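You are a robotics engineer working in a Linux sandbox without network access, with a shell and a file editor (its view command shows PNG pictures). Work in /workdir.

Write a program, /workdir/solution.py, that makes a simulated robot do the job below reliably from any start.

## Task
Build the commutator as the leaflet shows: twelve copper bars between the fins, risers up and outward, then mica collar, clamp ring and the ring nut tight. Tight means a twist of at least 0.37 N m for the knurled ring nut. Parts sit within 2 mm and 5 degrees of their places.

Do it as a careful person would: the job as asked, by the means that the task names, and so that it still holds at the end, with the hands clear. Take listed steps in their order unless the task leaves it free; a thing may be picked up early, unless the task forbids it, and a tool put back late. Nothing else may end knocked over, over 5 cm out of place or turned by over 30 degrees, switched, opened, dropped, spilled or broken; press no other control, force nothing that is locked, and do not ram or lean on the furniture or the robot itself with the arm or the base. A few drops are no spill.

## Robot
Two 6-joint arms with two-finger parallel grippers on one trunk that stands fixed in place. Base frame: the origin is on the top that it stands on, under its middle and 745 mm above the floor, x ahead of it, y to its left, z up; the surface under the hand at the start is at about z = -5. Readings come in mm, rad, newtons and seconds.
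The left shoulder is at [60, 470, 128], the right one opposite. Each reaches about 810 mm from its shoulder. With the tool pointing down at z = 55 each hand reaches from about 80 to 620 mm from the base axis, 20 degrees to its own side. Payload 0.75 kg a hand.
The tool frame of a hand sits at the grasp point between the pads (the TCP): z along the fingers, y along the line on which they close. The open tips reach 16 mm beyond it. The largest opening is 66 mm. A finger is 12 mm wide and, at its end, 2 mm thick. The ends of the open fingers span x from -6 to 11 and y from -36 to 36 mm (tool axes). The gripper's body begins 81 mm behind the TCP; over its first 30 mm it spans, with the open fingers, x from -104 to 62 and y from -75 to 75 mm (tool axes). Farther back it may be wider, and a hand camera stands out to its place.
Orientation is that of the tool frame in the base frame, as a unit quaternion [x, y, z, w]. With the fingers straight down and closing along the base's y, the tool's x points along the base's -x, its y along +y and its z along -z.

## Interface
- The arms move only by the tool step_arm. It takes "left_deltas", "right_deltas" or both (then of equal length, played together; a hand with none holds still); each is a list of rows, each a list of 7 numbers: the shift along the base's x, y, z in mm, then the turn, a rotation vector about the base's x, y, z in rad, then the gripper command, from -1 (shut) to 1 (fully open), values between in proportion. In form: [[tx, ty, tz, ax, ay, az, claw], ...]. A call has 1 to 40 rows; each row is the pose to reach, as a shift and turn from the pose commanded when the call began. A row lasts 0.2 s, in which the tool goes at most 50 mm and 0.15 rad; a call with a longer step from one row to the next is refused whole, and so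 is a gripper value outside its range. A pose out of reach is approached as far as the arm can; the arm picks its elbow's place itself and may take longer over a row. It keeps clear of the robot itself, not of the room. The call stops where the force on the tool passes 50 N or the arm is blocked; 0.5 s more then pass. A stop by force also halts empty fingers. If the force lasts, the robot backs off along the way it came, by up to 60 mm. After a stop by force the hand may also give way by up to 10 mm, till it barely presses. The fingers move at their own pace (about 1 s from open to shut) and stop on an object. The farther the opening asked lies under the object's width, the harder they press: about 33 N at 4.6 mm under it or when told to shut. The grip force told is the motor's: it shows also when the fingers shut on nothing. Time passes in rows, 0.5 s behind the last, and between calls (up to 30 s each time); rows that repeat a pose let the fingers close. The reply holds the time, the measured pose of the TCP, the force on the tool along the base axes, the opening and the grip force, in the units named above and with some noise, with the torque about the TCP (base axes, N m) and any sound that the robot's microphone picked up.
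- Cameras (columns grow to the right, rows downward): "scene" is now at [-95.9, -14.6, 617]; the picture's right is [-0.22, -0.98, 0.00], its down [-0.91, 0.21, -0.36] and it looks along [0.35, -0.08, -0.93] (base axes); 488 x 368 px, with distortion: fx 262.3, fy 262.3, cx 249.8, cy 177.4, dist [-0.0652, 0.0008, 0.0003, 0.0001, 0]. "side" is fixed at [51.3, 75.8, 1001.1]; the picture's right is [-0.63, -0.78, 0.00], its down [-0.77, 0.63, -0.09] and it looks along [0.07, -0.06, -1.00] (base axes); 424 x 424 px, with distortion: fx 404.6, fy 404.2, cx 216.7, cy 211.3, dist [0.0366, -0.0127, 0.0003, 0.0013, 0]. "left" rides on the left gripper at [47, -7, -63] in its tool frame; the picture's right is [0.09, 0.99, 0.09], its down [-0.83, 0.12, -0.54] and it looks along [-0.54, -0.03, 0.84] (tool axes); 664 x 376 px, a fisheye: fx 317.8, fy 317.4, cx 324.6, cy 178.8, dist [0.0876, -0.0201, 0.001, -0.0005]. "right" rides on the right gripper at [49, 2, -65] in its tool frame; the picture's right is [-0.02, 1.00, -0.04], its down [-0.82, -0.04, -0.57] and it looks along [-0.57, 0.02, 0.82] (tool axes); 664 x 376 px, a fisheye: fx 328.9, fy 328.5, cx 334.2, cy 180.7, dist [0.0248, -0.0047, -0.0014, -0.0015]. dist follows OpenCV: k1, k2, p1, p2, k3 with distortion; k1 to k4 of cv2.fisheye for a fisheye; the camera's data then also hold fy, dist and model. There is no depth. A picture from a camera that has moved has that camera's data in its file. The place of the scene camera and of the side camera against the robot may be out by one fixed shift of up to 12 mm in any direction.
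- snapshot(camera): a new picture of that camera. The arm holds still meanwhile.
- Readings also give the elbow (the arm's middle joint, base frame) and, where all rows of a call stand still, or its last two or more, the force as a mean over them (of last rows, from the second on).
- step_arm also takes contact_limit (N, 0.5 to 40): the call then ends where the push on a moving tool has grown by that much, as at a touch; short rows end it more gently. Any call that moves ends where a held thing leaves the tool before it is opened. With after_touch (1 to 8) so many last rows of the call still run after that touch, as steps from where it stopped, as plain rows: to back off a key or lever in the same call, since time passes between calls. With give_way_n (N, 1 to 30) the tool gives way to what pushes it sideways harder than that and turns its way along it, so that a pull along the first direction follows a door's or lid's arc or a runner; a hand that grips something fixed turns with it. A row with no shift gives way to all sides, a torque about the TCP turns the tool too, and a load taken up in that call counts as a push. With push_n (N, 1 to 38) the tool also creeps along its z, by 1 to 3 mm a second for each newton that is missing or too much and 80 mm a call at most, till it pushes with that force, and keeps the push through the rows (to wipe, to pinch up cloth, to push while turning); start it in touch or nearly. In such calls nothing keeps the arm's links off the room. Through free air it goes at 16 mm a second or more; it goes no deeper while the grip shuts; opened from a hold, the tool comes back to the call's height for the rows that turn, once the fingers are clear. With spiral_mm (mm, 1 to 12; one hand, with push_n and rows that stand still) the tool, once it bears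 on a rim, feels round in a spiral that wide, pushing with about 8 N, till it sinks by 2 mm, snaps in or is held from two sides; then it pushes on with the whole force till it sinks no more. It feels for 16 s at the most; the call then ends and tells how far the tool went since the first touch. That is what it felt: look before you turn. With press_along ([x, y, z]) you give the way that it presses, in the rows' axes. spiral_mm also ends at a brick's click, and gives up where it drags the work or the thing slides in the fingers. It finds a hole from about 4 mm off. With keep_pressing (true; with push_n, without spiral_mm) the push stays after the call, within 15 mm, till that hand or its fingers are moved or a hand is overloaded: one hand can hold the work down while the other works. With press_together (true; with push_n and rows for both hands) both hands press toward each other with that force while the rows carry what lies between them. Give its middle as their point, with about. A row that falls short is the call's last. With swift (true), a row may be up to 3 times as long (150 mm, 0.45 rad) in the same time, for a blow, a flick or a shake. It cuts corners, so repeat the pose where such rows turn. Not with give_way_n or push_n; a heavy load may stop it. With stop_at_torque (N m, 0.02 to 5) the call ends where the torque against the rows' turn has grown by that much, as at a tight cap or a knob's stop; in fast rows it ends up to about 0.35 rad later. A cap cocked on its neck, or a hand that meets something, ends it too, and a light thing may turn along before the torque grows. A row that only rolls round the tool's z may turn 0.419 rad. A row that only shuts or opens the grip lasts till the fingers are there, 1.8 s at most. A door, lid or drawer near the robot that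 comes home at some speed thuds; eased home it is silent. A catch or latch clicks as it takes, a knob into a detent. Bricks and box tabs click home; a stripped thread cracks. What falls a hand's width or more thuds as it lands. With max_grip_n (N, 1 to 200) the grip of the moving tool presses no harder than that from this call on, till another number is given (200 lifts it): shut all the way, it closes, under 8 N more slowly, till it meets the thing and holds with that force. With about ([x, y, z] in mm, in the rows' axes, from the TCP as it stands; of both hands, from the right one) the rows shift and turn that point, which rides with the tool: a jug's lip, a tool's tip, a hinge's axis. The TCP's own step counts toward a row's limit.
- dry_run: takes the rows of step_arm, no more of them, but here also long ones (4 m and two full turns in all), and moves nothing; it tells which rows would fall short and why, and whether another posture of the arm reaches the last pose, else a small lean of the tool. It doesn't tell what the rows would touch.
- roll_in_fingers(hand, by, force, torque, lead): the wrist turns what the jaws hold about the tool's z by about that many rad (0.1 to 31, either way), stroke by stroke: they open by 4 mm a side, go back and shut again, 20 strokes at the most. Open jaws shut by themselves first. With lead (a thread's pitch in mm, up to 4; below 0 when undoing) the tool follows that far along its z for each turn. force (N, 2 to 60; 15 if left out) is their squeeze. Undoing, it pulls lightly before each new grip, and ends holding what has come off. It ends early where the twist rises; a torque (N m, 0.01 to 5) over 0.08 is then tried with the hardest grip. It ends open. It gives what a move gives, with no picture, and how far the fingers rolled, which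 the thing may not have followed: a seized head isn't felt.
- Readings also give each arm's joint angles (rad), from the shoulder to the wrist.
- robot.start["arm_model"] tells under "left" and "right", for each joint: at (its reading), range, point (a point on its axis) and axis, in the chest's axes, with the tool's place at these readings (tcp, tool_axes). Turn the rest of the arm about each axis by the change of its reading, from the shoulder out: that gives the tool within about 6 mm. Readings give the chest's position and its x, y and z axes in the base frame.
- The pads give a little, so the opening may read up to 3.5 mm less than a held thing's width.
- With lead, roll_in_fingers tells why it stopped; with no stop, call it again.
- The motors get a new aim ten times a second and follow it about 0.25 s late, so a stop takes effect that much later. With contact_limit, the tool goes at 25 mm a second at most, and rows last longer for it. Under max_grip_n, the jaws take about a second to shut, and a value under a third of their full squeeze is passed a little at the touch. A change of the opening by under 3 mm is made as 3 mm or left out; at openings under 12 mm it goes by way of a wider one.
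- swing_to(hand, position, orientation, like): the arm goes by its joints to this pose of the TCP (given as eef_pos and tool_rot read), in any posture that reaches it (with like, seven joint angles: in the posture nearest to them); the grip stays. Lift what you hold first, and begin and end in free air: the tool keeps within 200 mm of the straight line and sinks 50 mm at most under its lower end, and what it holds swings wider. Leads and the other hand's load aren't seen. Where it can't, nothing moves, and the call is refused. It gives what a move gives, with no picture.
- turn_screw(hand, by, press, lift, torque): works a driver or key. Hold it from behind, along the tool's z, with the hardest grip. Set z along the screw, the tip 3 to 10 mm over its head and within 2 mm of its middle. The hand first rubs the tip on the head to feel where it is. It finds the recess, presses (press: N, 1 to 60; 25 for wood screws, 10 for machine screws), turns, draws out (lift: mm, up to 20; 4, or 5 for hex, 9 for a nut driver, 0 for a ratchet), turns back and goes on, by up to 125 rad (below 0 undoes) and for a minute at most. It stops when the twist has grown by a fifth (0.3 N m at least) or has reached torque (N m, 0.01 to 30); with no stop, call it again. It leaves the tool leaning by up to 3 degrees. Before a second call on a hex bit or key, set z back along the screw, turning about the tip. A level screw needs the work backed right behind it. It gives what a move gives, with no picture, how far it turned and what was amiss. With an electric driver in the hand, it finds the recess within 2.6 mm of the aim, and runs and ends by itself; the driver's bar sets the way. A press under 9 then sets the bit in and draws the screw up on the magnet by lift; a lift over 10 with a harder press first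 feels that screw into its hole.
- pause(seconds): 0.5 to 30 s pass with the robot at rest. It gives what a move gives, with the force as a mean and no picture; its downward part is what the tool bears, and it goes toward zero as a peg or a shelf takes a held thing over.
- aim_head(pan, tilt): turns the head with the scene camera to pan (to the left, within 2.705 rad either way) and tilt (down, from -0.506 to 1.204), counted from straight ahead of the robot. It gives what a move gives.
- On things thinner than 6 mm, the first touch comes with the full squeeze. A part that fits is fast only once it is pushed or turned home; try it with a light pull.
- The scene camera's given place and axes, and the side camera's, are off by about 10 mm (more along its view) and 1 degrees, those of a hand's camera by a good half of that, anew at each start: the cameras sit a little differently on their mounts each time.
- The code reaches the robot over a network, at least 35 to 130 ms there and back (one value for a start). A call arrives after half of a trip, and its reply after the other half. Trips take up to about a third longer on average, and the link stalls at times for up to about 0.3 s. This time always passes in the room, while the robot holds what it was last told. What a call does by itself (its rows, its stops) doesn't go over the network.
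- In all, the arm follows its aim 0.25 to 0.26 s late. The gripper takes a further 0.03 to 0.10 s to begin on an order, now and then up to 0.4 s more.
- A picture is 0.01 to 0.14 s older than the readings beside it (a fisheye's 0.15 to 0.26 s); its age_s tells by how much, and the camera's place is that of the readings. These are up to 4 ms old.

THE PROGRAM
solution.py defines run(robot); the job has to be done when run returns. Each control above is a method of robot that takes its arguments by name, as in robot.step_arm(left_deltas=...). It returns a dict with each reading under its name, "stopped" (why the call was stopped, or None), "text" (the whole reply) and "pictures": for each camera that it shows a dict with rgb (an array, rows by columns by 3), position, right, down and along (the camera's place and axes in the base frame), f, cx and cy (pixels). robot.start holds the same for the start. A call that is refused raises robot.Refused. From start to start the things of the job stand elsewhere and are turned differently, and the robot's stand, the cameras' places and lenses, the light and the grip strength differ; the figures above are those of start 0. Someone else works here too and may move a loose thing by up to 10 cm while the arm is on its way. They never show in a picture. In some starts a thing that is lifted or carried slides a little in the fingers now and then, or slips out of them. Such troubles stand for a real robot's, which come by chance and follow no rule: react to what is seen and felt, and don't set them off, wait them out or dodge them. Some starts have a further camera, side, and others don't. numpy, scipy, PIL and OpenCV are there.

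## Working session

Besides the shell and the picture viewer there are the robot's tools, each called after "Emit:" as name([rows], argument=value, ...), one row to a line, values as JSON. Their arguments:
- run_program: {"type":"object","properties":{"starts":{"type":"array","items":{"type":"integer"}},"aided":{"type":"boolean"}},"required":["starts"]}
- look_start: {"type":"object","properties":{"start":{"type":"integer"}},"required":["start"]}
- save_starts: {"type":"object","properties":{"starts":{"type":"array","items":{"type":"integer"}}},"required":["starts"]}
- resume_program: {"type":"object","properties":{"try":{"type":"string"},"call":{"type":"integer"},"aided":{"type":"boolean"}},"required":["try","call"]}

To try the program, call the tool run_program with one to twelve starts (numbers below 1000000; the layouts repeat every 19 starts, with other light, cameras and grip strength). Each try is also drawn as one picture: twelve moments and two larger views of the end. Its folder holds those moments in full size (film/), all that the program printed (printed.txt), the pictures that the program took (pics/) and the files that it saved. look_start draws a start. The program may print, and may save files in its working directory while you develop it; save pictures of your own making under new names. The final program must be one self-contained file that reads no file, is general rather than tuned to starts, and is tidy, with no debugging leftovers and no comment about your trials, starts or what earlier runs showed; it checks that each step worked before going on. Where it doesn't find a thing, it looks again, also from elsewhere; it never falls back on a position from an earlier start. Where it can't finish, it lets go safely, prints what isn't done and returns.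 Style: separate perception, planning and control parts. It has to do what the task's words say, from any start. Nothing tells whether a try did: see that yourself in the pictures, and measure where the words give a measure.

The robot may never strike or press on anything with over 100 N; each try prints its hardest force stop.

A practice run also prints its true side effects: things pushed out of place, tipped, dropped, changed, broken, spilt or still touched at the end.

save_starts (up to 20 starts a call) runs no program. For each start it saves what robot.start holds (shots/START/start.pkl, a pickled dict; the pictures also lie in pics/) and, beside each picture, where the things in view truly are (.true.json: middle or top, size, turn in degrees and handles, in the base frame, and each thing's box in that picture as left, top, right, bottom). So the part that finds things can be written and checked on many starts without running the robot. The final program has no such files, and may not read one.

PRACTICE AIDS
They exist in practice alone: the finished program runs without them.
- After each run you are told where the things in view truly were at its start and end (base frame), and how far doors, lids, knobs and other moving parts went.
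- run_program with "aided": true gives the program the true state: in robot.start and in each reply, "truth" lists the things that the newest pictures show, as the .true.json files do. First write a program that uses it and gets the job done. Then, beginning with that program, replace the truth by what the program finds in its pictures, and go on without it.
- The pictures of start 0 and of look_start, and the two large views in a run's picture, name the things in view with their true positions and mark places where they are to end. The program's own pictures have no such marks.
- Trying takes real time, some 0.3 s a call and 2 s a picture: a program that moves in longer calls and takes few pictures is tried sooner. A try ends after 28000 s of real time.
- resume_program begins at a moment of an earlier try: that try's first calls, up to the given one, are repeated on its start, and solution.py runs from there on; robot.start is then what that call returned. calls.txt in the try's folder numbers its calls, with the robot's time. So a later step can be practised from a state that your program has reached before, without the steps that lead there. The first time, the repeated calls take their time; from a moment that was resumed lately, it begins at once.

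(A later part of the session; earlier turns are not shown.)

Emit:
run_program(starts=[111,113,114,115,116,117,118,119,120,121,122,123])

```text
start 111: the program ran to its end; ended at 1100 s after 478 calls; force stops 0; side effects: none; picture: runs/028_start111/film.png
truly, at the start (base frame, mm): copper bar middle [209.0, 205.0, 23.0], turned -5.0 degrees; copper bar middle [199.0, 165.0, 23.0], turned -14.0 degrees; copper bar middle [189.0, 124.0, 23.0], turned -14.0 degrees; copper bar middle [272.0, 189.0, 23.0], turned -14.0 degrees; copper bar middle [262.0, 149.0, 23.0], turned -14.0 degrees; copper bar middle [252.0, 109.0, 23.0], turned -14.0 degrees; copper bar middle [165.0, -195.0, 23.0], turned 48.0 degrees; copper bar middle [196.0, -223.0, 23.0], turned 48.0 degrees; copper bar middle [227.0, -251.0, 23.0], turned 48.0 degrees; copper bar middle [209.0, -147.0, 23.0], turned 48.0 degrees; copper bar middle [240.0, -175.0, 23.0], turned 48.0 degrees; copper bar middle [270.0, -202.0, 23.0], turned 36.0 degrees; mica collar middle [387.0, 143.0, 4.0], turned -104.0 degrees; steel clamp ring middle [397.0, -149.0, 6.0], turned -112.0 degrees; knurled ring nut middle [421.0, -246.0, 1.0], turned -76.0 degrees; pocket block middle [226.0, 158.0, 3.0], turned -104.0 degrees
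truly, at the end (base frame, mm): copper bar middle [278.0, 13.0, 40.0], turned 98.0 degrees; copper bar middle [259.0, 5.0, 40.0], turned 127.0 degrees; copper bar middle [246.0, -11.0, 40.0], turned 159.0 degrees; copper bar middle [315.0, -2.0, 40.0], turned 38.0 degrees; copper bar middle [323.0, -21.0, 40.0], turned 9.0 degrees; copper bar middle [298.0, 10.0, 40.0], turned 68.0 degrees; copper bar middle [243.0, -32.0, 40.0], turned -173.0 degrees; copper bar middle [268.0, -63.0, 40.0], turned -112.0 degrees; copper bar middle [308.0, -58.0, 40.0], turned -52.0 degrees; copper bar middle [252.0, -51.0, 40.0], turned -142.0 degrees; copper bar middle [288.0, -66.0, 40.0], turned -83.0 degrees; copper bar middle [321.0, -42.0, 40.0], turned -22.0 degrees; mica collar middle [283.0, -26.0, 59.0], turned 39.0 degrees; steel clamp ring middle [284.0, -26.0, 63.0], turned -150.0 degrees; knurled ring nut middle [283.0, -26.0, 80.0], turned -171.0 degrees; pocket block middle [213.0, -203.0, 3.0], turned -42.0 degrees
twist 0.66
Done: twelve bars, the collar and the clamp ring are fitted, and the ring nut is tight.
cpu 67 MB 239

start 113: the program ran to its end; ended at 1063 s after 470 calls; force stops 0; side effects: none; picture: runs/028_start113/film.png
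truly, at the start (base frame, mm): copper bar middle [269.0, 243.0, 21.0], turned -17.0 degrees; copper bar middle [257.0, 201.0, 21.0], turned -24.0 degrees; copper bar middle [244.0, 158.0, 21.0], turned -17.0 degrees; copper bar middle [335.0, 223.0, 21.0], turned -17.0 degrees; copper bar middle [322.0, 180.0, 21.0], turned -29.0 degrees; copper bar middle [310.0, 138.0, 21.0], turned -17.0 degrees; copper bar middle [178.0, -162.0, 21.0], turned -29.0 degrees; copper bar middle [157.0, -200.0, 21.0], turned -24.0 degrees; copper bar middle [136.0, -239.0, 21.0], turned -29.0 degrees; copper bar middle [238.0, -195.0, 21.0], turned -29.0 degrees; copper bar middle [217.0, -233.0, 21.0], turned -27.0 degrees; copper bar middle [196.0, -272.0, 21.0], turned -29.0 degrees; mica collar middle [412.0, 108.0, 0.0], turned -76.0 degrees; steel clamp ring middle [400.0, -151.0, 2.0], turned -90.0 degrees; knurled ring nut middle [390.0, -247.0, -3.0], turned -152.0 degrees; pocket block middle [284.0, 192.0, -1.0], turned -107.0 degrees
truly, at the end (base frame, mm): copper bar middle [265.0, 56.0, 38.0], turned 110.0 degrees; copper bar middle [239.0, 23.0, 38.0], turned 172.0 degrees; copper bar middle [248.0, 43.0, 38.0], turned 140.0 degrees; copper bar middle [321.0, 31.0, 38.0], turned 21.0 degrees; copper bar middle [307.0, 49.0, 38.0], turned 51.0 degrees; copper bar middle [287.0, 58.0, 38.0], turned 81.0 degrees; copper bar middle [254.0, -17.0, 38.0], turned -129.0 degrees; copper bar middle [296.0, -24.0, 38.0], turned -69.0 degrees; copper bar middle [242.0, 1.0, 38.0], turned -159.0 degrees; copper bar middle [323.0, 9.0, 38.0], turned -9.0 degrees; copper bar middle [314.0, -11.0, 38.0], turned -39.0 degrees; copper bar middle [274.0, -26.0, 38.0], turned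 -100.0 degrees; mica collar middle [281.0, 16.0, 59.0], turned -41.0 degrees; steel clamp ring middle [281.0, 16.0, 63.0], turned -10.0 degrees; knurled ring nut middle [281.0, 16.0, 81.0], turned 108.0 degrees; pocket block middle [285.0, 192.0, -1.0], turned -107.0 degrees
twist 0.65
Done: twelve bars, the collar and the clamp ring are fitted, and the ring nut is tight.
cpu 67 MB 240

start 114: the program ran to its end; ended at 1761 s after 730 calls; force stops 0; side effects: none; picture: runs/028_start114/film.png
truly, at the start (base frame, mm): copper bar middle [51.0, 187.0, 24.0], turned 45.0 degrees; copper bar middle [87.0, 162.0, 24.0], turned 56.0 degrees; copper bar middle [122.0, 138.0, 24.0], turned 56.0 degrees; copper bar middle [89.0, 241.0, 24.0], turned 56.0 degrees; copper bar middle [124.0, 217.0, 24.0], turned 59.0 degrees; copper bar middle [160.0, 193.0, 24.0], turned 67.0 degrees; copper bar middle [168.0, -170.0, 24.0], turned -1.0 degrees; copper bar middle [168.0, -213.0, 24.0], turned -1.0 degrees; copper bar middle [168.0, -256.0, 24.0], turned -1.0 degrees; copper bar middle [235.0, -171.0, 24.0], turned -1.0 degrees; copper bar middle [234.0, -214.0, 24.0], turned -1.0 degrees; copper bar middle [234.0, -256.0, 24.0], turned -1.0 degrees; mica collar middle [278.0, 192.0, 4.0], turned -59.0 degrees; steel clamp ring middle [351.0, -14.0, 6.0], turned -88.0 degrees; knurled ring nut middle [295.0, -321.0, 1.0], turned 23.0 degrees; leaflet middle [515.0, 111.0, 136.0], turned -75.0 degrees
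truly, at the end (base frame, mm): copper bar middle [188.0, 13.0, 41.0], turned 165.0 degrees; copper bar middle [218.0, 41.0, 41.0], turned 105.0 degrees; copper bar middle [200.0, 31.0, 41.0], turned 134.0 degrees; copper bar middle [239.0, 41.0, 41.0], turned 75.0 degrees; copper bar middle [268.0, 11.0, 41.0], turned 15.0 degrees; copper bar middle [257.0, 30.0, 41.0], turned 46.0 degrees; copper bar middle [189.0, -9.0, 41.0], turned -165.0 degrees; copper bar middle [199.0, -27.0, 41.0], turned -135.0 degrees; copper bar middle [217.0, -38.0, 41.0], turned -106.0 degrees; copper bar middle [268.0, -10.0, 41.0], turned -15.0 degrees; copper bar middle [238.0, -39.0, 41.0], turned -76.0 degrees; copper bar middle [257.0, -28.0, 41.0], turned -46.0 degrees; mica collar middle [228.0, 1.0, 61.0], turned -90.0 degrees; steel clamp ring middle [228.0, 0.0, 65.0], turned -52.0 degrees; knurled ring nut middle [228.0, 1.0, 82.0], turned 22.0 degrees; pocket block middle [197.0, -213.0, 3.0], turned -90.0 degrees
trouble #123 stopped in row 3 (left hand): the held thing left the tool; the commanded pose is now the 
trouble #272 stopped in row 7 (right hand): the held thing left the tool; the commanded pose is now the
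trouble #550 a clamp ring is not where it was seen
twist 0.57
Done: twelve bars, the collar and the clamp ring are fitted, and the ring nut is tight.
cpu 174 MB 249

start 115: the program ran to its end; ended at 1040 s after 463 calls; force stops 0; side effects: none; picture: runs/028_start115/film.png
truly, at the start (base frame, mm): copper bar middle [115.0, 215.0, 21.0], turned 14.0 degrees; copper bar middle [126.0, 172.0, 21.0], turned 14.0 degrees; copper bar middle [136.0, 130.0, 21.0], turned 2.0 degrees; copper bar middle [181.0, 231.0, 21.0], turned 14.0 degrees; copper bar middle [192.0, 189.0, 21.0], turned 18.0 degrees; copper bar middle [202.0, 147.0, 21.0], turned 2.0 degrees; copper bar middle [158.0, -153.0, 21.0], turned -7.0 degrees; copper bar middle [144.0, -194.0, 21.0], turned -12.0 degrees; copper bar middle [130.0, -236.0, 21.0], turned -19.0 degrees; copper bar middle [223.0, -175.0, 21.0], turned -19.0 degrees; copper bar middle [209.0, -216.0, 21.0], turned -19.0 degrees; copper bar middle [194.0, -258.0, 21.0], turned -28.0 degrees; mica collar middle [307.0, 101.0, 1.0], turned -89.0 degrees; steel clamp ring middle [311.0, -186.0, 3.0], turned -110.0 degrees; knurled ring nut middle [402.0, -323.0, -3.0], turned -82.0 degrees; leaflet middle [518.0, -31.0, 132.0], turned -87.0 degrees
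truly, at the end (base frame, mm): copper bar middle [235.0, 8.0, 39.0], turned 90.0 degrees; copper bar middle [215.0, 2.0, 39.0], turned 119.0 degrees; copper bar middle [199.0, -13.0, 39.0], turned 149.0 degrees; copper bar middle [272.0, -13.0, 39.0], turned 30.0 degrees; copper bar middle [256.0, 2.0, 39.0], turned 61.0 degrees; copper bar middle [193.0, -34.0, 39.0], turned -180.0 degrees; copper bar middle [198.0, -55.0, 39.0], turned -149.0 degrees; copper bar middle [214.0, -70.0, 39.0], turned -120.0 degrees; copper bar middle [235.0, -77.0, 39.0], turned -90.0 degrees; copper bar middle [277.0, -34.0, 39.0], turned 0.0 degrees; copper bar middle [272.0, -56.0, 39.0], turned -30.0 degrees; copper bar middle [256.0, -71.0, 39.0], turned -61.0 degrees; mica collar middle [236.0, -34.0, 59.0], turned -90.0 degrees; steel clamp ring middle [236.0, -33.0, 63.0], turned -88.0 degrees; knurled ring nut middle [235.0, -34.0, 81.0], turned 126.0 degrees; pocket block middle [171.0, -203.0, 0.0], turned -109.0 degrees
twist 0.61
Done: twelve bars, the collar and the clamp ring are fitted, and the ring nut is tight.
cpu 68 MB 239

start 116: the program ran to its end; ended at 1222 s after 520 calls; force stops 0; side effects: none; picture: runs/028_start116/film.png
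truly, at the start (base frame, mm): copper bar middle [200.0, 192.0, 28.0], turned 24.0 degrees; copper bar middle [218.0, 151.0, 28.0], turned 24.0 degrees; copper bar middle [236.0, 111.0, 28.0], turned 24.0 degrees; copper bar middle [263.0, 219.0, 28.0], turned 24.0 degrees; copper bar middle [281.0, 179.0, 28.0], turned 24.0 degrees; copper bar middle [299.0, 138.0, 28.0], turned 24.0 degrees; copper bar middle [116.0, -166.0, 28.0], turned -5.0 degrees; copper bar middle [117.0, -211.0, 28.0], turned 1.0 degrees; copper bar middle [117.0, -255.0, 28.0], turned 1.0 degrees; copper bar middle [185.0, -166.0, 28.0], turned 1.0 degrees; copper bar middle [185.0, -210.0, 28.0], turned 1.0 degrees; copper bar middle [186.0, -254.0, 28.0], turned 1.0 degrees; mica collar middle [383.0, 86.0, 7.0], turned -117.0 degrees; steel clamp ring middle [326.0, -191.0, 9.0], turned -85.0 degrees; knurled ring nut middle [262.0, -315.0, 4.0], turned -88.0 degrees; pocket block middle [245.0, 163.0, 6.0], turned -66.0 degrees
truly, at the end (base frame, mm): copper bar middle [222.0, -42.0, 46.0], turned 165.0 degrees; copper bar middle [232.0, -23.0, 46.0], turned 135.0 degrees; copper bar middle [251.0, -12.0, 46.0], turned 106.0 degrees; copper bar middle [273.0, -11.0, 46.0], turned 76.0 degrees; copper bar middle [292.0, -21.0, 46.0], turned 46.0 degrees; copper bar middle [304.0, -40.0, 46.0], turned 16.0 degrees; copper bar middle [304.0, -62.0, 46.0], turned -14.0 degrees; copper bar middle [293.0, -81.0, 46.0], turned -44.0 degrees; copper bar middle [222.0, -64.0, 46.0], turned -164.0 degrees; copper bar middle [234.0, -83.0, 46.0], turned -133.0 degrees; copper bar middle [253.0, -93.0, 46.0], turned -103.0 degrees; copper bar middle [275.0, -93.0, 46.0], turned -74.0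 degrees; mica collar middle [263.0, -51.0, 66.0], turned 115.0 degrees; steel clamp ring middle [264.0, -51.0, 70.0], turned -99.0 degrees; knurled ring nut middle [263.0, -52.0, 88.0], turned -133.0 degrees; pocket block middle [244.0, 163.0, 6.0], turned -66.0 degrees
twist 0.57
Done: twelve bars, the collar and the clamp ring are fitted, and the ring nut is tight.
cpu 77 MB 239

start 117: the program ran to its end; ended at 1118 s after 490 calls; force stops 0; side effects: none; picture: runs/028_start117/film.png
truly, at the start (base frame, mm): copper bar middle [147.0, 221.0, 26.0], turned -4.0 degrees; copper bar middle [144.0, 177.0, 26.0], turned -4.0 degrees; copper bar middle [141.0, 132.0, 26.0], turned -4.0 degrees; copper bar middle [216.0, 217.0, 26.0], turned -4.0 degrees; copper bar middle [213.0, 172.0, 26.0], turned -4.0 degrees; copper bar middle [211.0, 128.0, 26.0], turned -4.0 degrees; copper bar middle [69.0, -161.0, 26.0], turned 15.0 degrees; copper bar middle [81.0, -204.0, 26.0], turned 15.0 degrees; copper bar middle [93.0, -247.0, 26.0], turned 15.0 degrees; copper bar middle [136.0, -143.0, 26.0], turned 15.0 degrees; copper bar middle [148.0, -186.0, 26.0], turned 15.0 degrees; copper bar middle [159.0, -229.0, 26.0], turned 15.0 degrees; mica collar middle [259.0, -259.0, 5.0], turned -134.0 degrees; steel clamp ring middle [276.0, -145.0, 7.0], turned -108.0 degrees; knurled ring nut middle [326.0, 240.0, 2.0], turned -92.0 degrees; leaflet middle [506.0, 34.0, 137.0], turned -93.0 degrees
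truly, at the end (base frame, mm): copper bar middle [209.0, 62.0, 44.0], turned 82.0 degrees; copper bar middle [187.0, 60.0, 44.0], turned 111.0 degrees; copper bar middle [169.0, 47.0, 44.0], turned 141.0 degrees; copper bar middle [242.0, 36.0, 44.0], turned 23.0 degrees; copper bar middle [245.0, 14.0, 44.0], turned -8.0 degrees; copper bar middle [229.0, 53.0, 44.0], turned 53.0 degrees; copper bar middle [163.0, 3.0, 44.0], turned -157.0 degrees; copper bar middle [176.0, -14.0, 44.0], turned -128.0 degrees; copper bar middle [197.0, -22.0, 44.0], turned -98.0 degrees; copper bar middle [160.0, 26.0, 44.0], turned 170.0 degrees; copper bar middle [218.0, -20.0, 44.0], turned -68.0 degrees; copper bar middle [236.0, -7.0, 44.0], turned -38.0 degrees; mica collar middle [203.0, 20.0, 64.0], turned -97.0 degrees; steel clamp ring middle [202.0, 20.0, 68.0], turned -72.0 degrees; knurled ring nut middle [203.0, 20.0, 87.0], turned 43.0 degrees; pocket block middle [174.0, 175.0, 4.0], turned -94.0 degrees
twist 0.56
Done: twelve bars, the collar and the clamp ring are fitted, and the ring nut is tight.
cpu 70 MB 238

start 118: the program ran to its end; ended at 1093 s after 494 calls; force stops 0; side effects: none; picture: runs/028_start118/film.png
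truly, at the start (base frame, mm): copper bar middle [212.0, 131.0, 26.0], turned 16.0 degrees; copper bar middle [218.0, 89.0, 26.0], turned 7.0 degrees; copper bar middle [223.0, 47.0, 26.0], turned 13.0 degrees; copper bar middle [277.0, 139.0, 26.0], turned 7.0 degrees; copper bar middle [284.0, 96.0, 26.0], turned 8.0 degrees; copper bar middle [288.0, 55.0, 26.0], turned 7.0 degrees; copper bar middle [259.0, -151.0, 26.0], turned -12.0 degrees; copper bar middle [250.0, -193.0, 26.0], turned -12.0 degrees; copper bar middle [241.0, -234.0, 26.0], turned -12.0 degrees; copper bar middle [324.0, -165.0, 26.0], turned -12.0 degrees; copper bar middle [315.0, -207.0, 26.0], turned -12.0 degrees; copper bar middle [306.0, -248.0, 26.0], turned -12.0 degrees; mica collar middle [416.0, -224.0, 7.0], turned -101.0 degrees; steel clamp ring middle [403.0, 94.0, 9.0], turned -102.0 degrees; knurled ring nut middle [382.0, -355.0, 3.0], turned 127.0 degrees; pocket block middle [245.0, 92.0, 6.0], turned -83.0 degrees
truly, at the end (base frame, mm): copper bar middle [294.0, -10.0, 43.0], turned 115.0 degrees; copper bar middle [278.0, -25.0, 43.0], turned 146.0 degrees; copper bar middle [271.0, -44.0, 43.0], turned 176.0 degrees; copper bar middle [348.0, -29.0, 43.0], turned 27.0 degrees; copper bar middle [334.0, -13.0, 43.0], turned 57.0 degrees; copper bar middle [314.0, -6.0, 43.0], turned 87.0 degrees; copper bar middle [275.0, -65.0, 43.0], turned -154.0 degrees; copper bar middle [289.0, -81.0, 43.0], turned -124.0 degrees; copper bar middle [308.0, -88.0, 43.0], turned -94.0 degrees; copper bar middle [352.0, -50.0, 43.0], turned -4.0 degrees; copper bar middle [345.0, -70.0, 43.0], turned -34.0 degrees; copper bar middle [329.0, -84.0, 43.0], turned -64.0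 degrees; mica collar middle [312.0, -47.0, 63.0], turned -128.0 degrees; steel clamp ring middle [312.0, -48.0, 67.0], turned -83.0 degrees; knurled ring nut middle [311.0, -47.0, 84.0], turned 129.0 degrees; pocket block middle [278.0, -199.0, 6.0], turned -102.0 degrees
twist 0.45
Done: twelve bars, the collar and the clamp ring are fitted, and the ring nut is tight.
cpu 63 MB 239

start 119: the program ran to its end; ended at 1815 s after 731 calls; force stops 0; side effects: none; picture: runs/028_start119/film.png
truly, at the start (base frame, mm): copper bar middle [159.0, 187.0, 29.0], turned -14.0 degrees; copper bar middle [156.0, 142.0, 29.0], turned -3.0 degrees; copper bar middle [154.0, 97.0, 29.0], turned -3.0 degrees; copper bar middle [228.0, 183.0, 29.0], turned -2.0 degrees; copper bar middle [226.0, 138.0, 29.0], turned -3.0 degrees; copper bar middle [224.0, 94.0, 29.0], turned -3.0 degrees; copper bar middle [196.0, -203.0, 29.0], turned -3.0 degrees; copper bar middle [193.0, -247.0, 29.0], turned -3.0 degrees; copper bar middle [190.0, -291.0, 29.0], turned -15.0 degrees; copper bar middle [265.0, -207.0, 29.0], turned -3.0 degrees; copper bar middle [263.0, -252.0, 29.0], turned -3.0 degrees; copper bar middle [260.0, -296.0, 29.0], turned -3.0 degrees; mica collar middle [419.0, 152.0, 8.0], turned -71.0 degrees; steel clamp ring middle [391.0, -250.0, 10.0], turned -93.0 degrees; knurled ring nut middle [495.0, -300.0, 5.0], turned -62.0 degrees; pocket block middle [186.0, 140.0, 7.0], turned -93.0 degrees
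truly, at the end (base frame, mm): copper bar middle [252.0, -53.0, 47.0], turned 177.0 degrees; copper bar middle [275.0, -17.0, 47.0], turned 117.0 degrees; copper bar middle [259.0, -32.0, 47.0], turned 147.0 degrees; copper bar middle [333.0, -36.0, 47.0], turned 27.0 degrees; copper bar middle [319.0, -19.0, 47.0], turned 57.0 degrees; copper bar middle [297.0, -12.0, 47.0], turned 87.0 degrees; copper bar middle [256.0, -75.0, 47.0], turned -153.0 degrees; copper bar middle [271.0, -92.0, 47.0], turned -122.0 degrees; copper bar middle [292.0, -99.0, 47.0], turned -93.0 degrees; copper bar middle [314.0, -94.0, 47.0], turned -63.0 degrees; copper bar middle [338.0, -58.0, 47.0], turned -3.0 degrees; copper bar middle [331.0, -79.0, 47.0], turned -33.0 degrees; mica collar middle [295.0, -56.0, 68.0], turned -97.0 degrees; steel clamp ring middle [295.0, -55.0, 72.0], turned -119.0 degrees; knurled ring nut middle [295.0, -56.0, 90.0], turned 144.0 degrees; pocket block middle [222.0, -249.0, 7.0], turned -93.0 degrees
trouble #85 stopped in row 5 (left hand): the held thing left the tool; the commanded pose is now the 
trouble #192 stopped in row 5 (right hand): the held thing left the tool; the commanded pose is now the
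trouble #547 a mica collar is not where it was seen
twist 0.61
Done: twelve bars, the collar and the clamp ring are fitted, and the ring nut is tight.
cpu 190 MB 246

start 120: the program ran to its end; ended at 1073 s after 471 calls; force stops 0; side effects: none; picture: runs/028_start120/film.png
truly, at the start (base frame, mm): copper bar middle [164.0, 176.0, 23.0], turned 2.0 degrees; copper bar middle [165.0, 130.0, 23.0], turned 9.0 degrees; copper bar middle [166.0, 86.0, 23.0], turned 2.0 degrees; copper bar middle [233.0, 177.0, 23.0], turned -8.0 degrees; copper bar middle [234.0, 133.0, 23.0], turned 2.0 degrees; copper bar middle [236.0, 88.0, 23.0], turned 2.0 degrees; copper bar middle [201.0, -204.0, 23.0], turned -22.0 degrees; copper bar middle [176.0, -241.0, 23.0], turned -34.0 degrees; copper bar middle [151.0, -278.0, 23.0], turned -34.0 degrees; copper bar middle [258.0, -243.0, 23.0], turned -34.0 degrees; copper bar middle [233.0, -280.0, 23.0], turned -34.0 degrees; copper bar middle [208.0, -317.0, 23.0], turned -34.0 degrees; mica collar middle [351.0, 177.0, 2.0], turned -103.0 degrees; steel clamp ring middle [378.0, -147.0, 4.0], turned -79.0 degrees; knurled ring nut middle [344.0, -287.0, -1.0], turned -64.0 degrees; pocket block middle [194.0, 132.0, 1.0], turned -88.0 degrees
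truly, at the end (base frame, mm): copper bar middle [251.0, -5.0, 41.0], turned 112.0 degrees; copper bar middle [234.0, -18.0, 41.0], turned 143.0 degrees; copper bar middle [225.0, -39.0, 41.0], turned 173.0 degrees; copper bar middle [294.0, -9.0, 41.0], turned 54.0 degrees; copper bar middle [307.0, -27.0, 41.0], turned 23.0 degrees; copper bar middle [273.0, -1.0, 41.0], turned 82.0 degrees; copper bar middle [263.0, -87.0, 41.0], turned -98.0 degrees; copper bar middle [242.0, -78.0, 41.0], turned -127.0 degrees; copper bar middle [228.0, -61.0, 41.0], turned -157.0 degrees; copper bar middle [311.0, -50.0, 41.0], turned -7.0 degrees; copper bar middle [302.0, -70.0, 41.0], turned -37.0 degrees; copper bar middle [284.0, -84.0, 41.0], turned -67.0 degrees; mica collar middle [268.0, -44.0, 62.0], turned 160.0 degrees; steel clamp ring middle [269.0, -43.0, 66.0], turned -109.0 degrees; knurled ring nut middle [268.0, -44.0, 84.0], turned -7.0 degrees; pocket block middle [200.0, -258.0, 1.0], turned -124.0 degrees
twist 0.7
Done: twelve bars, the collar and the clamp ring are fitted, and the ring nut is tight.
cpu 65 MB 240

start 121: the program ran to its end; ended at 1118 s after 504 calls; force stops 0; side effects: none; picture: runs/028_start121/film.png
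truly, at the start (base frame, mm): copper bar middle [207.0, 198.0, 24.0], turned -15.0 degrees; copper bar middle [196.0, 155.0, 24.0], turned -15.0 degrees; copper bar middle [185.0, 113.0, 24.0], turned -15.0 degrees; copper bar middle [273.0, 180.0, 24.0], turned -15.0 degrees; copper bar middle [262.0, 138.0, 24.0], turned -15.0 degrees; copper bar middle [251.0, 96.0, 24.0], turned -26.0 degrees; copper bar middle [169.0, -164.0, 24.0], turned -2.0 degrees; copper bar middle [162.0, -206.0, 24.0], turned -10.0 degrees; copper bar middle [154.0, -249.0, 24.0], turned -10.0 degrees; copper bar middle [236.0, -175.0, 24.0], turned -10.0 degrees; copper bar middle [228.0, -218.0, 24.0], turned -10.0 degrees; copper bar middle [221.0, -261.0, 24.0], turned -10.0 degrees; mica collar middle [313.0, -196.0, 3.0], turned -103.0 degrees; steel clamp ring middle [379.0, 50.0, 5.0], turned 57.0 degrees; knurled ring nut middle [294.0, -288.0, 0.0], turned -94.0 degrees; pocket block middle [224.0, 148.0, 2.0], turned -105.0 degrees
truly, at the end (base frame, mm): copper bar middle [217.0, 27.0, 41.0], turned 108.0 degrees; copper bar middle [199.0, 15.0, 41.0], turned 138.0 degrees; copper bar middle [189.0, -4.0, 41.0], turned 169.0 degrees; copper bar middle [270.0, 1.0, 41.0], turned 19.0 degrees; copper bar middle [258.0, 19.0, 41.0], turned 49.0 degrees; copper bar middle [239.0, 29.0, 41.0], turned 79.0 degrees; copper bar middle [191.0, -25.0, 41.0], turned -161.0 degrees; copper bar middle [222.0, -53.0, 41.0], turned -102.0 degrees; copper bar middle [202.0, -44.0, 41.0], turned -131.0 degrees; copper bar middle [262.0, -40.0, 41.0], turned -42.0 degrees; copper bar middle [244.0, -52.0, 41.0], turned -72.0 degrees; copper bar middle [272.0, -21.0, 41.0], turned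 -11.0 degrees; mica collar middle [231.0, -12.0, 61.0], turned -91.0 degrees; steel clamp ring middle [231.0, -13.0, 65.0], turned 68.0 degrees; knurled ring nut middle [230.0, -12.0, 83.0], turned 6.0 degrees; pocket block middle [190.0, -211.0, 2.0], turned -100.0 degrees
twist 0.62
Done: twelve bars, the collar and the clamp ring are fitted, and the ring nut is tight.
cpu 62 MB 239

start 122: the program ran to its end; ended at 1056 s after 459 calls; force stops 0; side effects: none; picture: runs/028_start122/film.png
truly, at the start (base frame, mm): copper bar middle [151.0, 246.0, 22.0], turned 4.0 degrees; copper bar middle [155.0, 202.0, 22.0], turned 4.0 degrees; copper bar middle [158.0, 157.0, 22.0], turned 13.0 degrees; copper bar middle [220.0, 252.0, 22.0], turned 4.0 degrees; copper bar middle [224.0, 207.0, 22.0], turned 4.0 degrees; copper bar middle [228.0, 162.0, 22.0], turned 16.0 degrees; copper bar middle [171.0, -148.0, 22.0], turned 14.0 degrees; copper bar middle [177.0, -193.0, 22.0], turned 19.0 degrees; copper bar middle [183.0, -237.0, 22.0], turned 7.0 degrees; copper bar middle [240.0, -140.0, 22.0], turned 7.0 degrees; copper bar middle [246.0, -184.0, 22.0], turned 7.0 degrees; copper bar middle [252.0, -228.0, 22.0], turned 7.0 degrees; mica collar middle [406.0, -244.0, 1.0], turned -66.0 degrees; steel clamp ring middle [328.0, 237.0, 3.0], turned -97.0 degrees; knurled ring nut middle [348.0, -181.0, -2.0], turned -131.0 degrees; pocket block middle [206.0, -189.0, 0.0], turned -83.0 degrees
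truly, at the end (base frame, mm): copper bar middle [253.0, 44.0, 40.0], turned 94.0 degrees; copper bar middle [232.0, 36.0, 40.0], turned 124.0 degrees; copper bar middle [218.0, 20.0, 40.0], turned 154.0 degrees; copper bar middle [292.0, 26.0, 40.0], turned 35.0 degrees; copper bar middle [299.0, 5.0, 40.0], turned 4.0 degrees; copper bar middle [274.0, 40.0, 40.0], turned 65.0 degrees; copper bar middle [221.0, -23.0, 40.0], turned -145.0 degrees; copper bar middle [214.0, -2.0, 40.0], turned -176.0 degrees; copper bar middle [238.0, -37.0, 40.0], turned -115.0 degrees; copper bar middle [259.0, -42.0, 40.0], turned -86.0 degrees; copper bar middle [281.0, -34.0, 40.0], turned -55.0 degrees; copper bar middle [295.0, -17.0, 40.0], turned -25.0 degrees; mica collar middle [256.0, 0.0, 61.0], turned -84.0 degrees; steel clamp ring middle [257.0, 0.0, 65.0], turned -94.0 degrees; knurled ring nut middle [256.0, 1.0, 83.0], turned 94.0 degrees; pocket block middle [206.0, -189.0, 0.0], turned -83.0 degrees
twist 0.75
Done: twelve bars, the collar and the clamp ring are fitted, and the ring nut is tight.
cpu 64 MB 240

start 123: the program ran to its end; ended at 1042 s after 454 calls; force stops 0; side effects: none; picture: runs/028_start123/film.png
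truly, at the start (base frame, mm): copper bar middle [121.0, 251.0, 22.0], turned 8.0 degrees; copper bar middle [127.0, 209.0, 22.0], turned 20.0 degrees; copper bar middle [133.0, 166.0, 22.0], turned 14.0 degrees; copper bar middle [187.0, 260.0, 22.0], turned 8.0 degrees; copper bar middle [193.0, 218.0, 22.0], turned 8.0 degrees; copper bar middle [198.0, 175.0, 22.0], turned 8.0 degrees; copper bar middle [157.0, -76.0, 22.0], turned 8.0 degrees; copper bar middle [163.0, -118.0, 22.0], turned 8.0 degrees; copper bar middle [169.0, -161.0, 22.0], turned 8.0 degrees; copper bar middle [223.0, -67.0, 22.0], turned 8.0 degrees; copper bar middle [229.0, -109.0, 22.0], turned 8.0 degrees; copper bar middle [235.0, -151.0, 22.0], turned 8.0 degrees; mica collar middle [363.0, -240.0, 2.0], turned 18.0 degrees; steel clamp ring middle [353.0, -47.0, 4.0], turned -77.0 degrees; knurled ring nut middle [353.0, 145.0, -1.0], turned -98.0 degrees; leaflet middle [510.0, 134.0, 131.0], turned -80.0 degrees
truly, at the end (base frame, mm): copper bar middle [189.0, 105.0, 39.0], turned 98.0 degrees; copper bar middle [170.0, 95.0, 39.0], turned 127.0 degrees; copper bar middle [157.0, 79.0, 39.0], turned 158.0 degrees; copper bar middle [236.0, 69.0, 39.0], turned 8.0 degrees; copper bar middle [227.0, 89.0, 39.0], turned 39.0 degrees; copper bar middle [211.0, 102.0, 39.0], turned 68.0 degrees; copper bar middle [162.0, 38.0, 39.0], turned -141.0 degrees; copper bar middle [154.0, 58.0, 39.0], turned -172.0 degrees; copper bar middle [179.0, 26.0, 39.0], turned -113.0 degrees; copper bar middle [200.0, 23.0, 39.0], turned -83.0 degrees; copper bar middle [220.0, 31.0, 39.0], turned -53.0 degrees; copper bar middle [233.0, 48.0, 39.0], turned -22.0 degrees; mica collar middle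 [195.0, 64.0, 59.0], turned -114.0 degrees; steel clamp ring middle [196.0, 64.0, 63.0], turned -92.0 degrees; knurled ring nut middle [195.0, 63.0, 81.0], turned 98.0 degrees; leaflet middle [510.0, 134.0, 131.0], turned -80.0 degrees
twist 0.64
Done: twelve bars, the collar and the clamp ring are fitted, and the ring nut is tight.
cpu 65 MB 237
```

```bash
cd /workdir && ls runs/028_start118 && n=$(grep -n "WRING" runs/028_start118/say.txt | head -1 | cut -d: -f1); sed -n "$((n-12)),\$p" runs/028_start118/say.txt | sed -e 's/  */ /g' | cut -c1-200 | head -70
```

```text
calls.txt
film
film.png
log.pkl
pics
printed.txt
say.txt
solution.py
 #465 roll 54.1 q5 -84.9 tq 0.19 gap 42.2 F [-0.4, 0.5, 0.2] pad [315.6 -43.6 87.4]
 #466 roll 54.1 q5 -31.2 tq 0.17 gap 42.2 F [0.5, 1.1, 0.1] pad [316.3 -43.3 87.4]
 #467 roll 54.1 q5 22.3 tq 0.18 gap 42.2 F [2.0, 3.6, -0.4] pad [316.3 -43.7 87.1]
 #468 roll 54.1 q5 76.3 tq 0.15 gap 42.2 F [0.1, 1.1, 0.6] pad [316.5 -43.6 86.7]
 #469 roll 54.1 q5 130.5 tq 0.16 gap 42.2 F [5.8, 8.9, 3.8] pad [316.1 -43.9 86.4]
 #470 grip [55.] gap 55.2 pad [316.5 -43. 85.5]
#470 OVER_NUT 
 #473 r move [313.2 -44. 114.5] left [-1.3 0.1 0.9 0.2 -0. 0.2] F [3.1, 5.1, -0.2] gap 58.2 Tz -0.12 
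 #474 find 288 score 0.55 sight 122 [315.7 -43.6 76.3 -2. -0.6 64.4] vs exp [-0.2 0.3 -0.9 -1.6 -1.4 0. ]
 #475 r move [312.8 -44.1 97.6] left [-0.3 0.7 0.1 0. -0.1 -0. ] F [1.2, 1.2, 3.4] gap 58.2 Tz -0.09 
 #476 grip [0] gap 43.2 pad [315.8 -43.7 85.5]
 #478 roll 52.2 q5 -77.7 tq 0.36 gap 43.2 F [-4.5, -8.7, -7.4] pad [315.8 -43.1 85.6]
#478 WRING
 #479 roll 1.0 q5 -77.1 tq 0.41 gap 43.2 F [-1.4, -3.1, -4.7] pad [315.7 -43.2 85.6]
 #480 roll 1.0 q5 -76.0 tq 0.44 gap 43.2 F [-0.7, -1.8, -3.1] pad [315.7 -43.2 85.6]
 #481 roll 1.0 q5 -75.1 tq 0.51 gap 43.2 F [1.4, -0.5, -3.0] pad [315.8 -43.2 85.6]
 #482 roll 1.0 q5 -74.1 tq 0.59 gap 43.2 F [2.0, 0.7, -3.4] pad [315.7 -43.2 85.6]
 #483 roll 1.0 q5 -73.5 tq 0.62 gap 43.2 F [1.7, -0.6, -3.2] pad [315.8 -43.2 85.6]
 #484 roll 1.0 q5 -72.4 tq 0.65 gap 43.4 F [1.3, 0.1, -1.6] pad [315.7 -43. 85.6]
 #485 roll 1.0 q5 -71.0 tq 0.61 gap 43.4 F [-3.8, -7.9, -5.9] pad [315.6 -42.9 85.7]
 #486 roll 1.0 q5 -70.1 tq 0.59 gap 43.6 F [3.7, 2.9, -1.4] pad [315.6 -42.9 85.7]
 #487 roll 1.0 q5 -69.1 tq 0.54 gap 43.6 F [1.2, 2.5, -1.1] pad [315.6 -42.9 85.6]
 twist 0.44999999999999996 [0.2 0.2 0.15 0.17 0.16 0.18 0.17 0.11 0.18 0.15 0.09 0.2 0.15 0.16 0.17 0.19 0.19 0.17 0.18 0.15 0.16]
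 #488 grip [57.] gap 56.4 pad [315.5 -42.9 85.7]
#488 OVER_NUT 
 #489 r move [314.2 -41.2 113.6] left [ 0.2 0.6 0.2 -0. 0.2 -0.2] F [-0.6, -1.5, -5.0] gap 56.4 Tz 0.07 
 #490 find 288 score 0.50 sight 121 [315.9 -42.9 76.1 -1.2 1. 64.4] vs exp [ 0.4 0.5 -0.1 -1.5 0.4 0. ]
#490 LEAVE
#490 FREE
#490 RELEASE 
 #492 grip [64.] gap 64.4 pad [315.9 -44.6 102.4]
 #493 r move [313.9 -42.2 135.4] left [-0.4 -0.3 -2.2 0. 0. 0.1] F [-1.0, -2.2, -5.0] gap 64.4 Tz 0.03 
 #494 r move [ 340. -370. 200.] left [ 1.8 1.5 -1.3 -0.1 0.4 0.1] F [5.7, 3.7, 1.9] gap 64.4 Tz -0.1 
```

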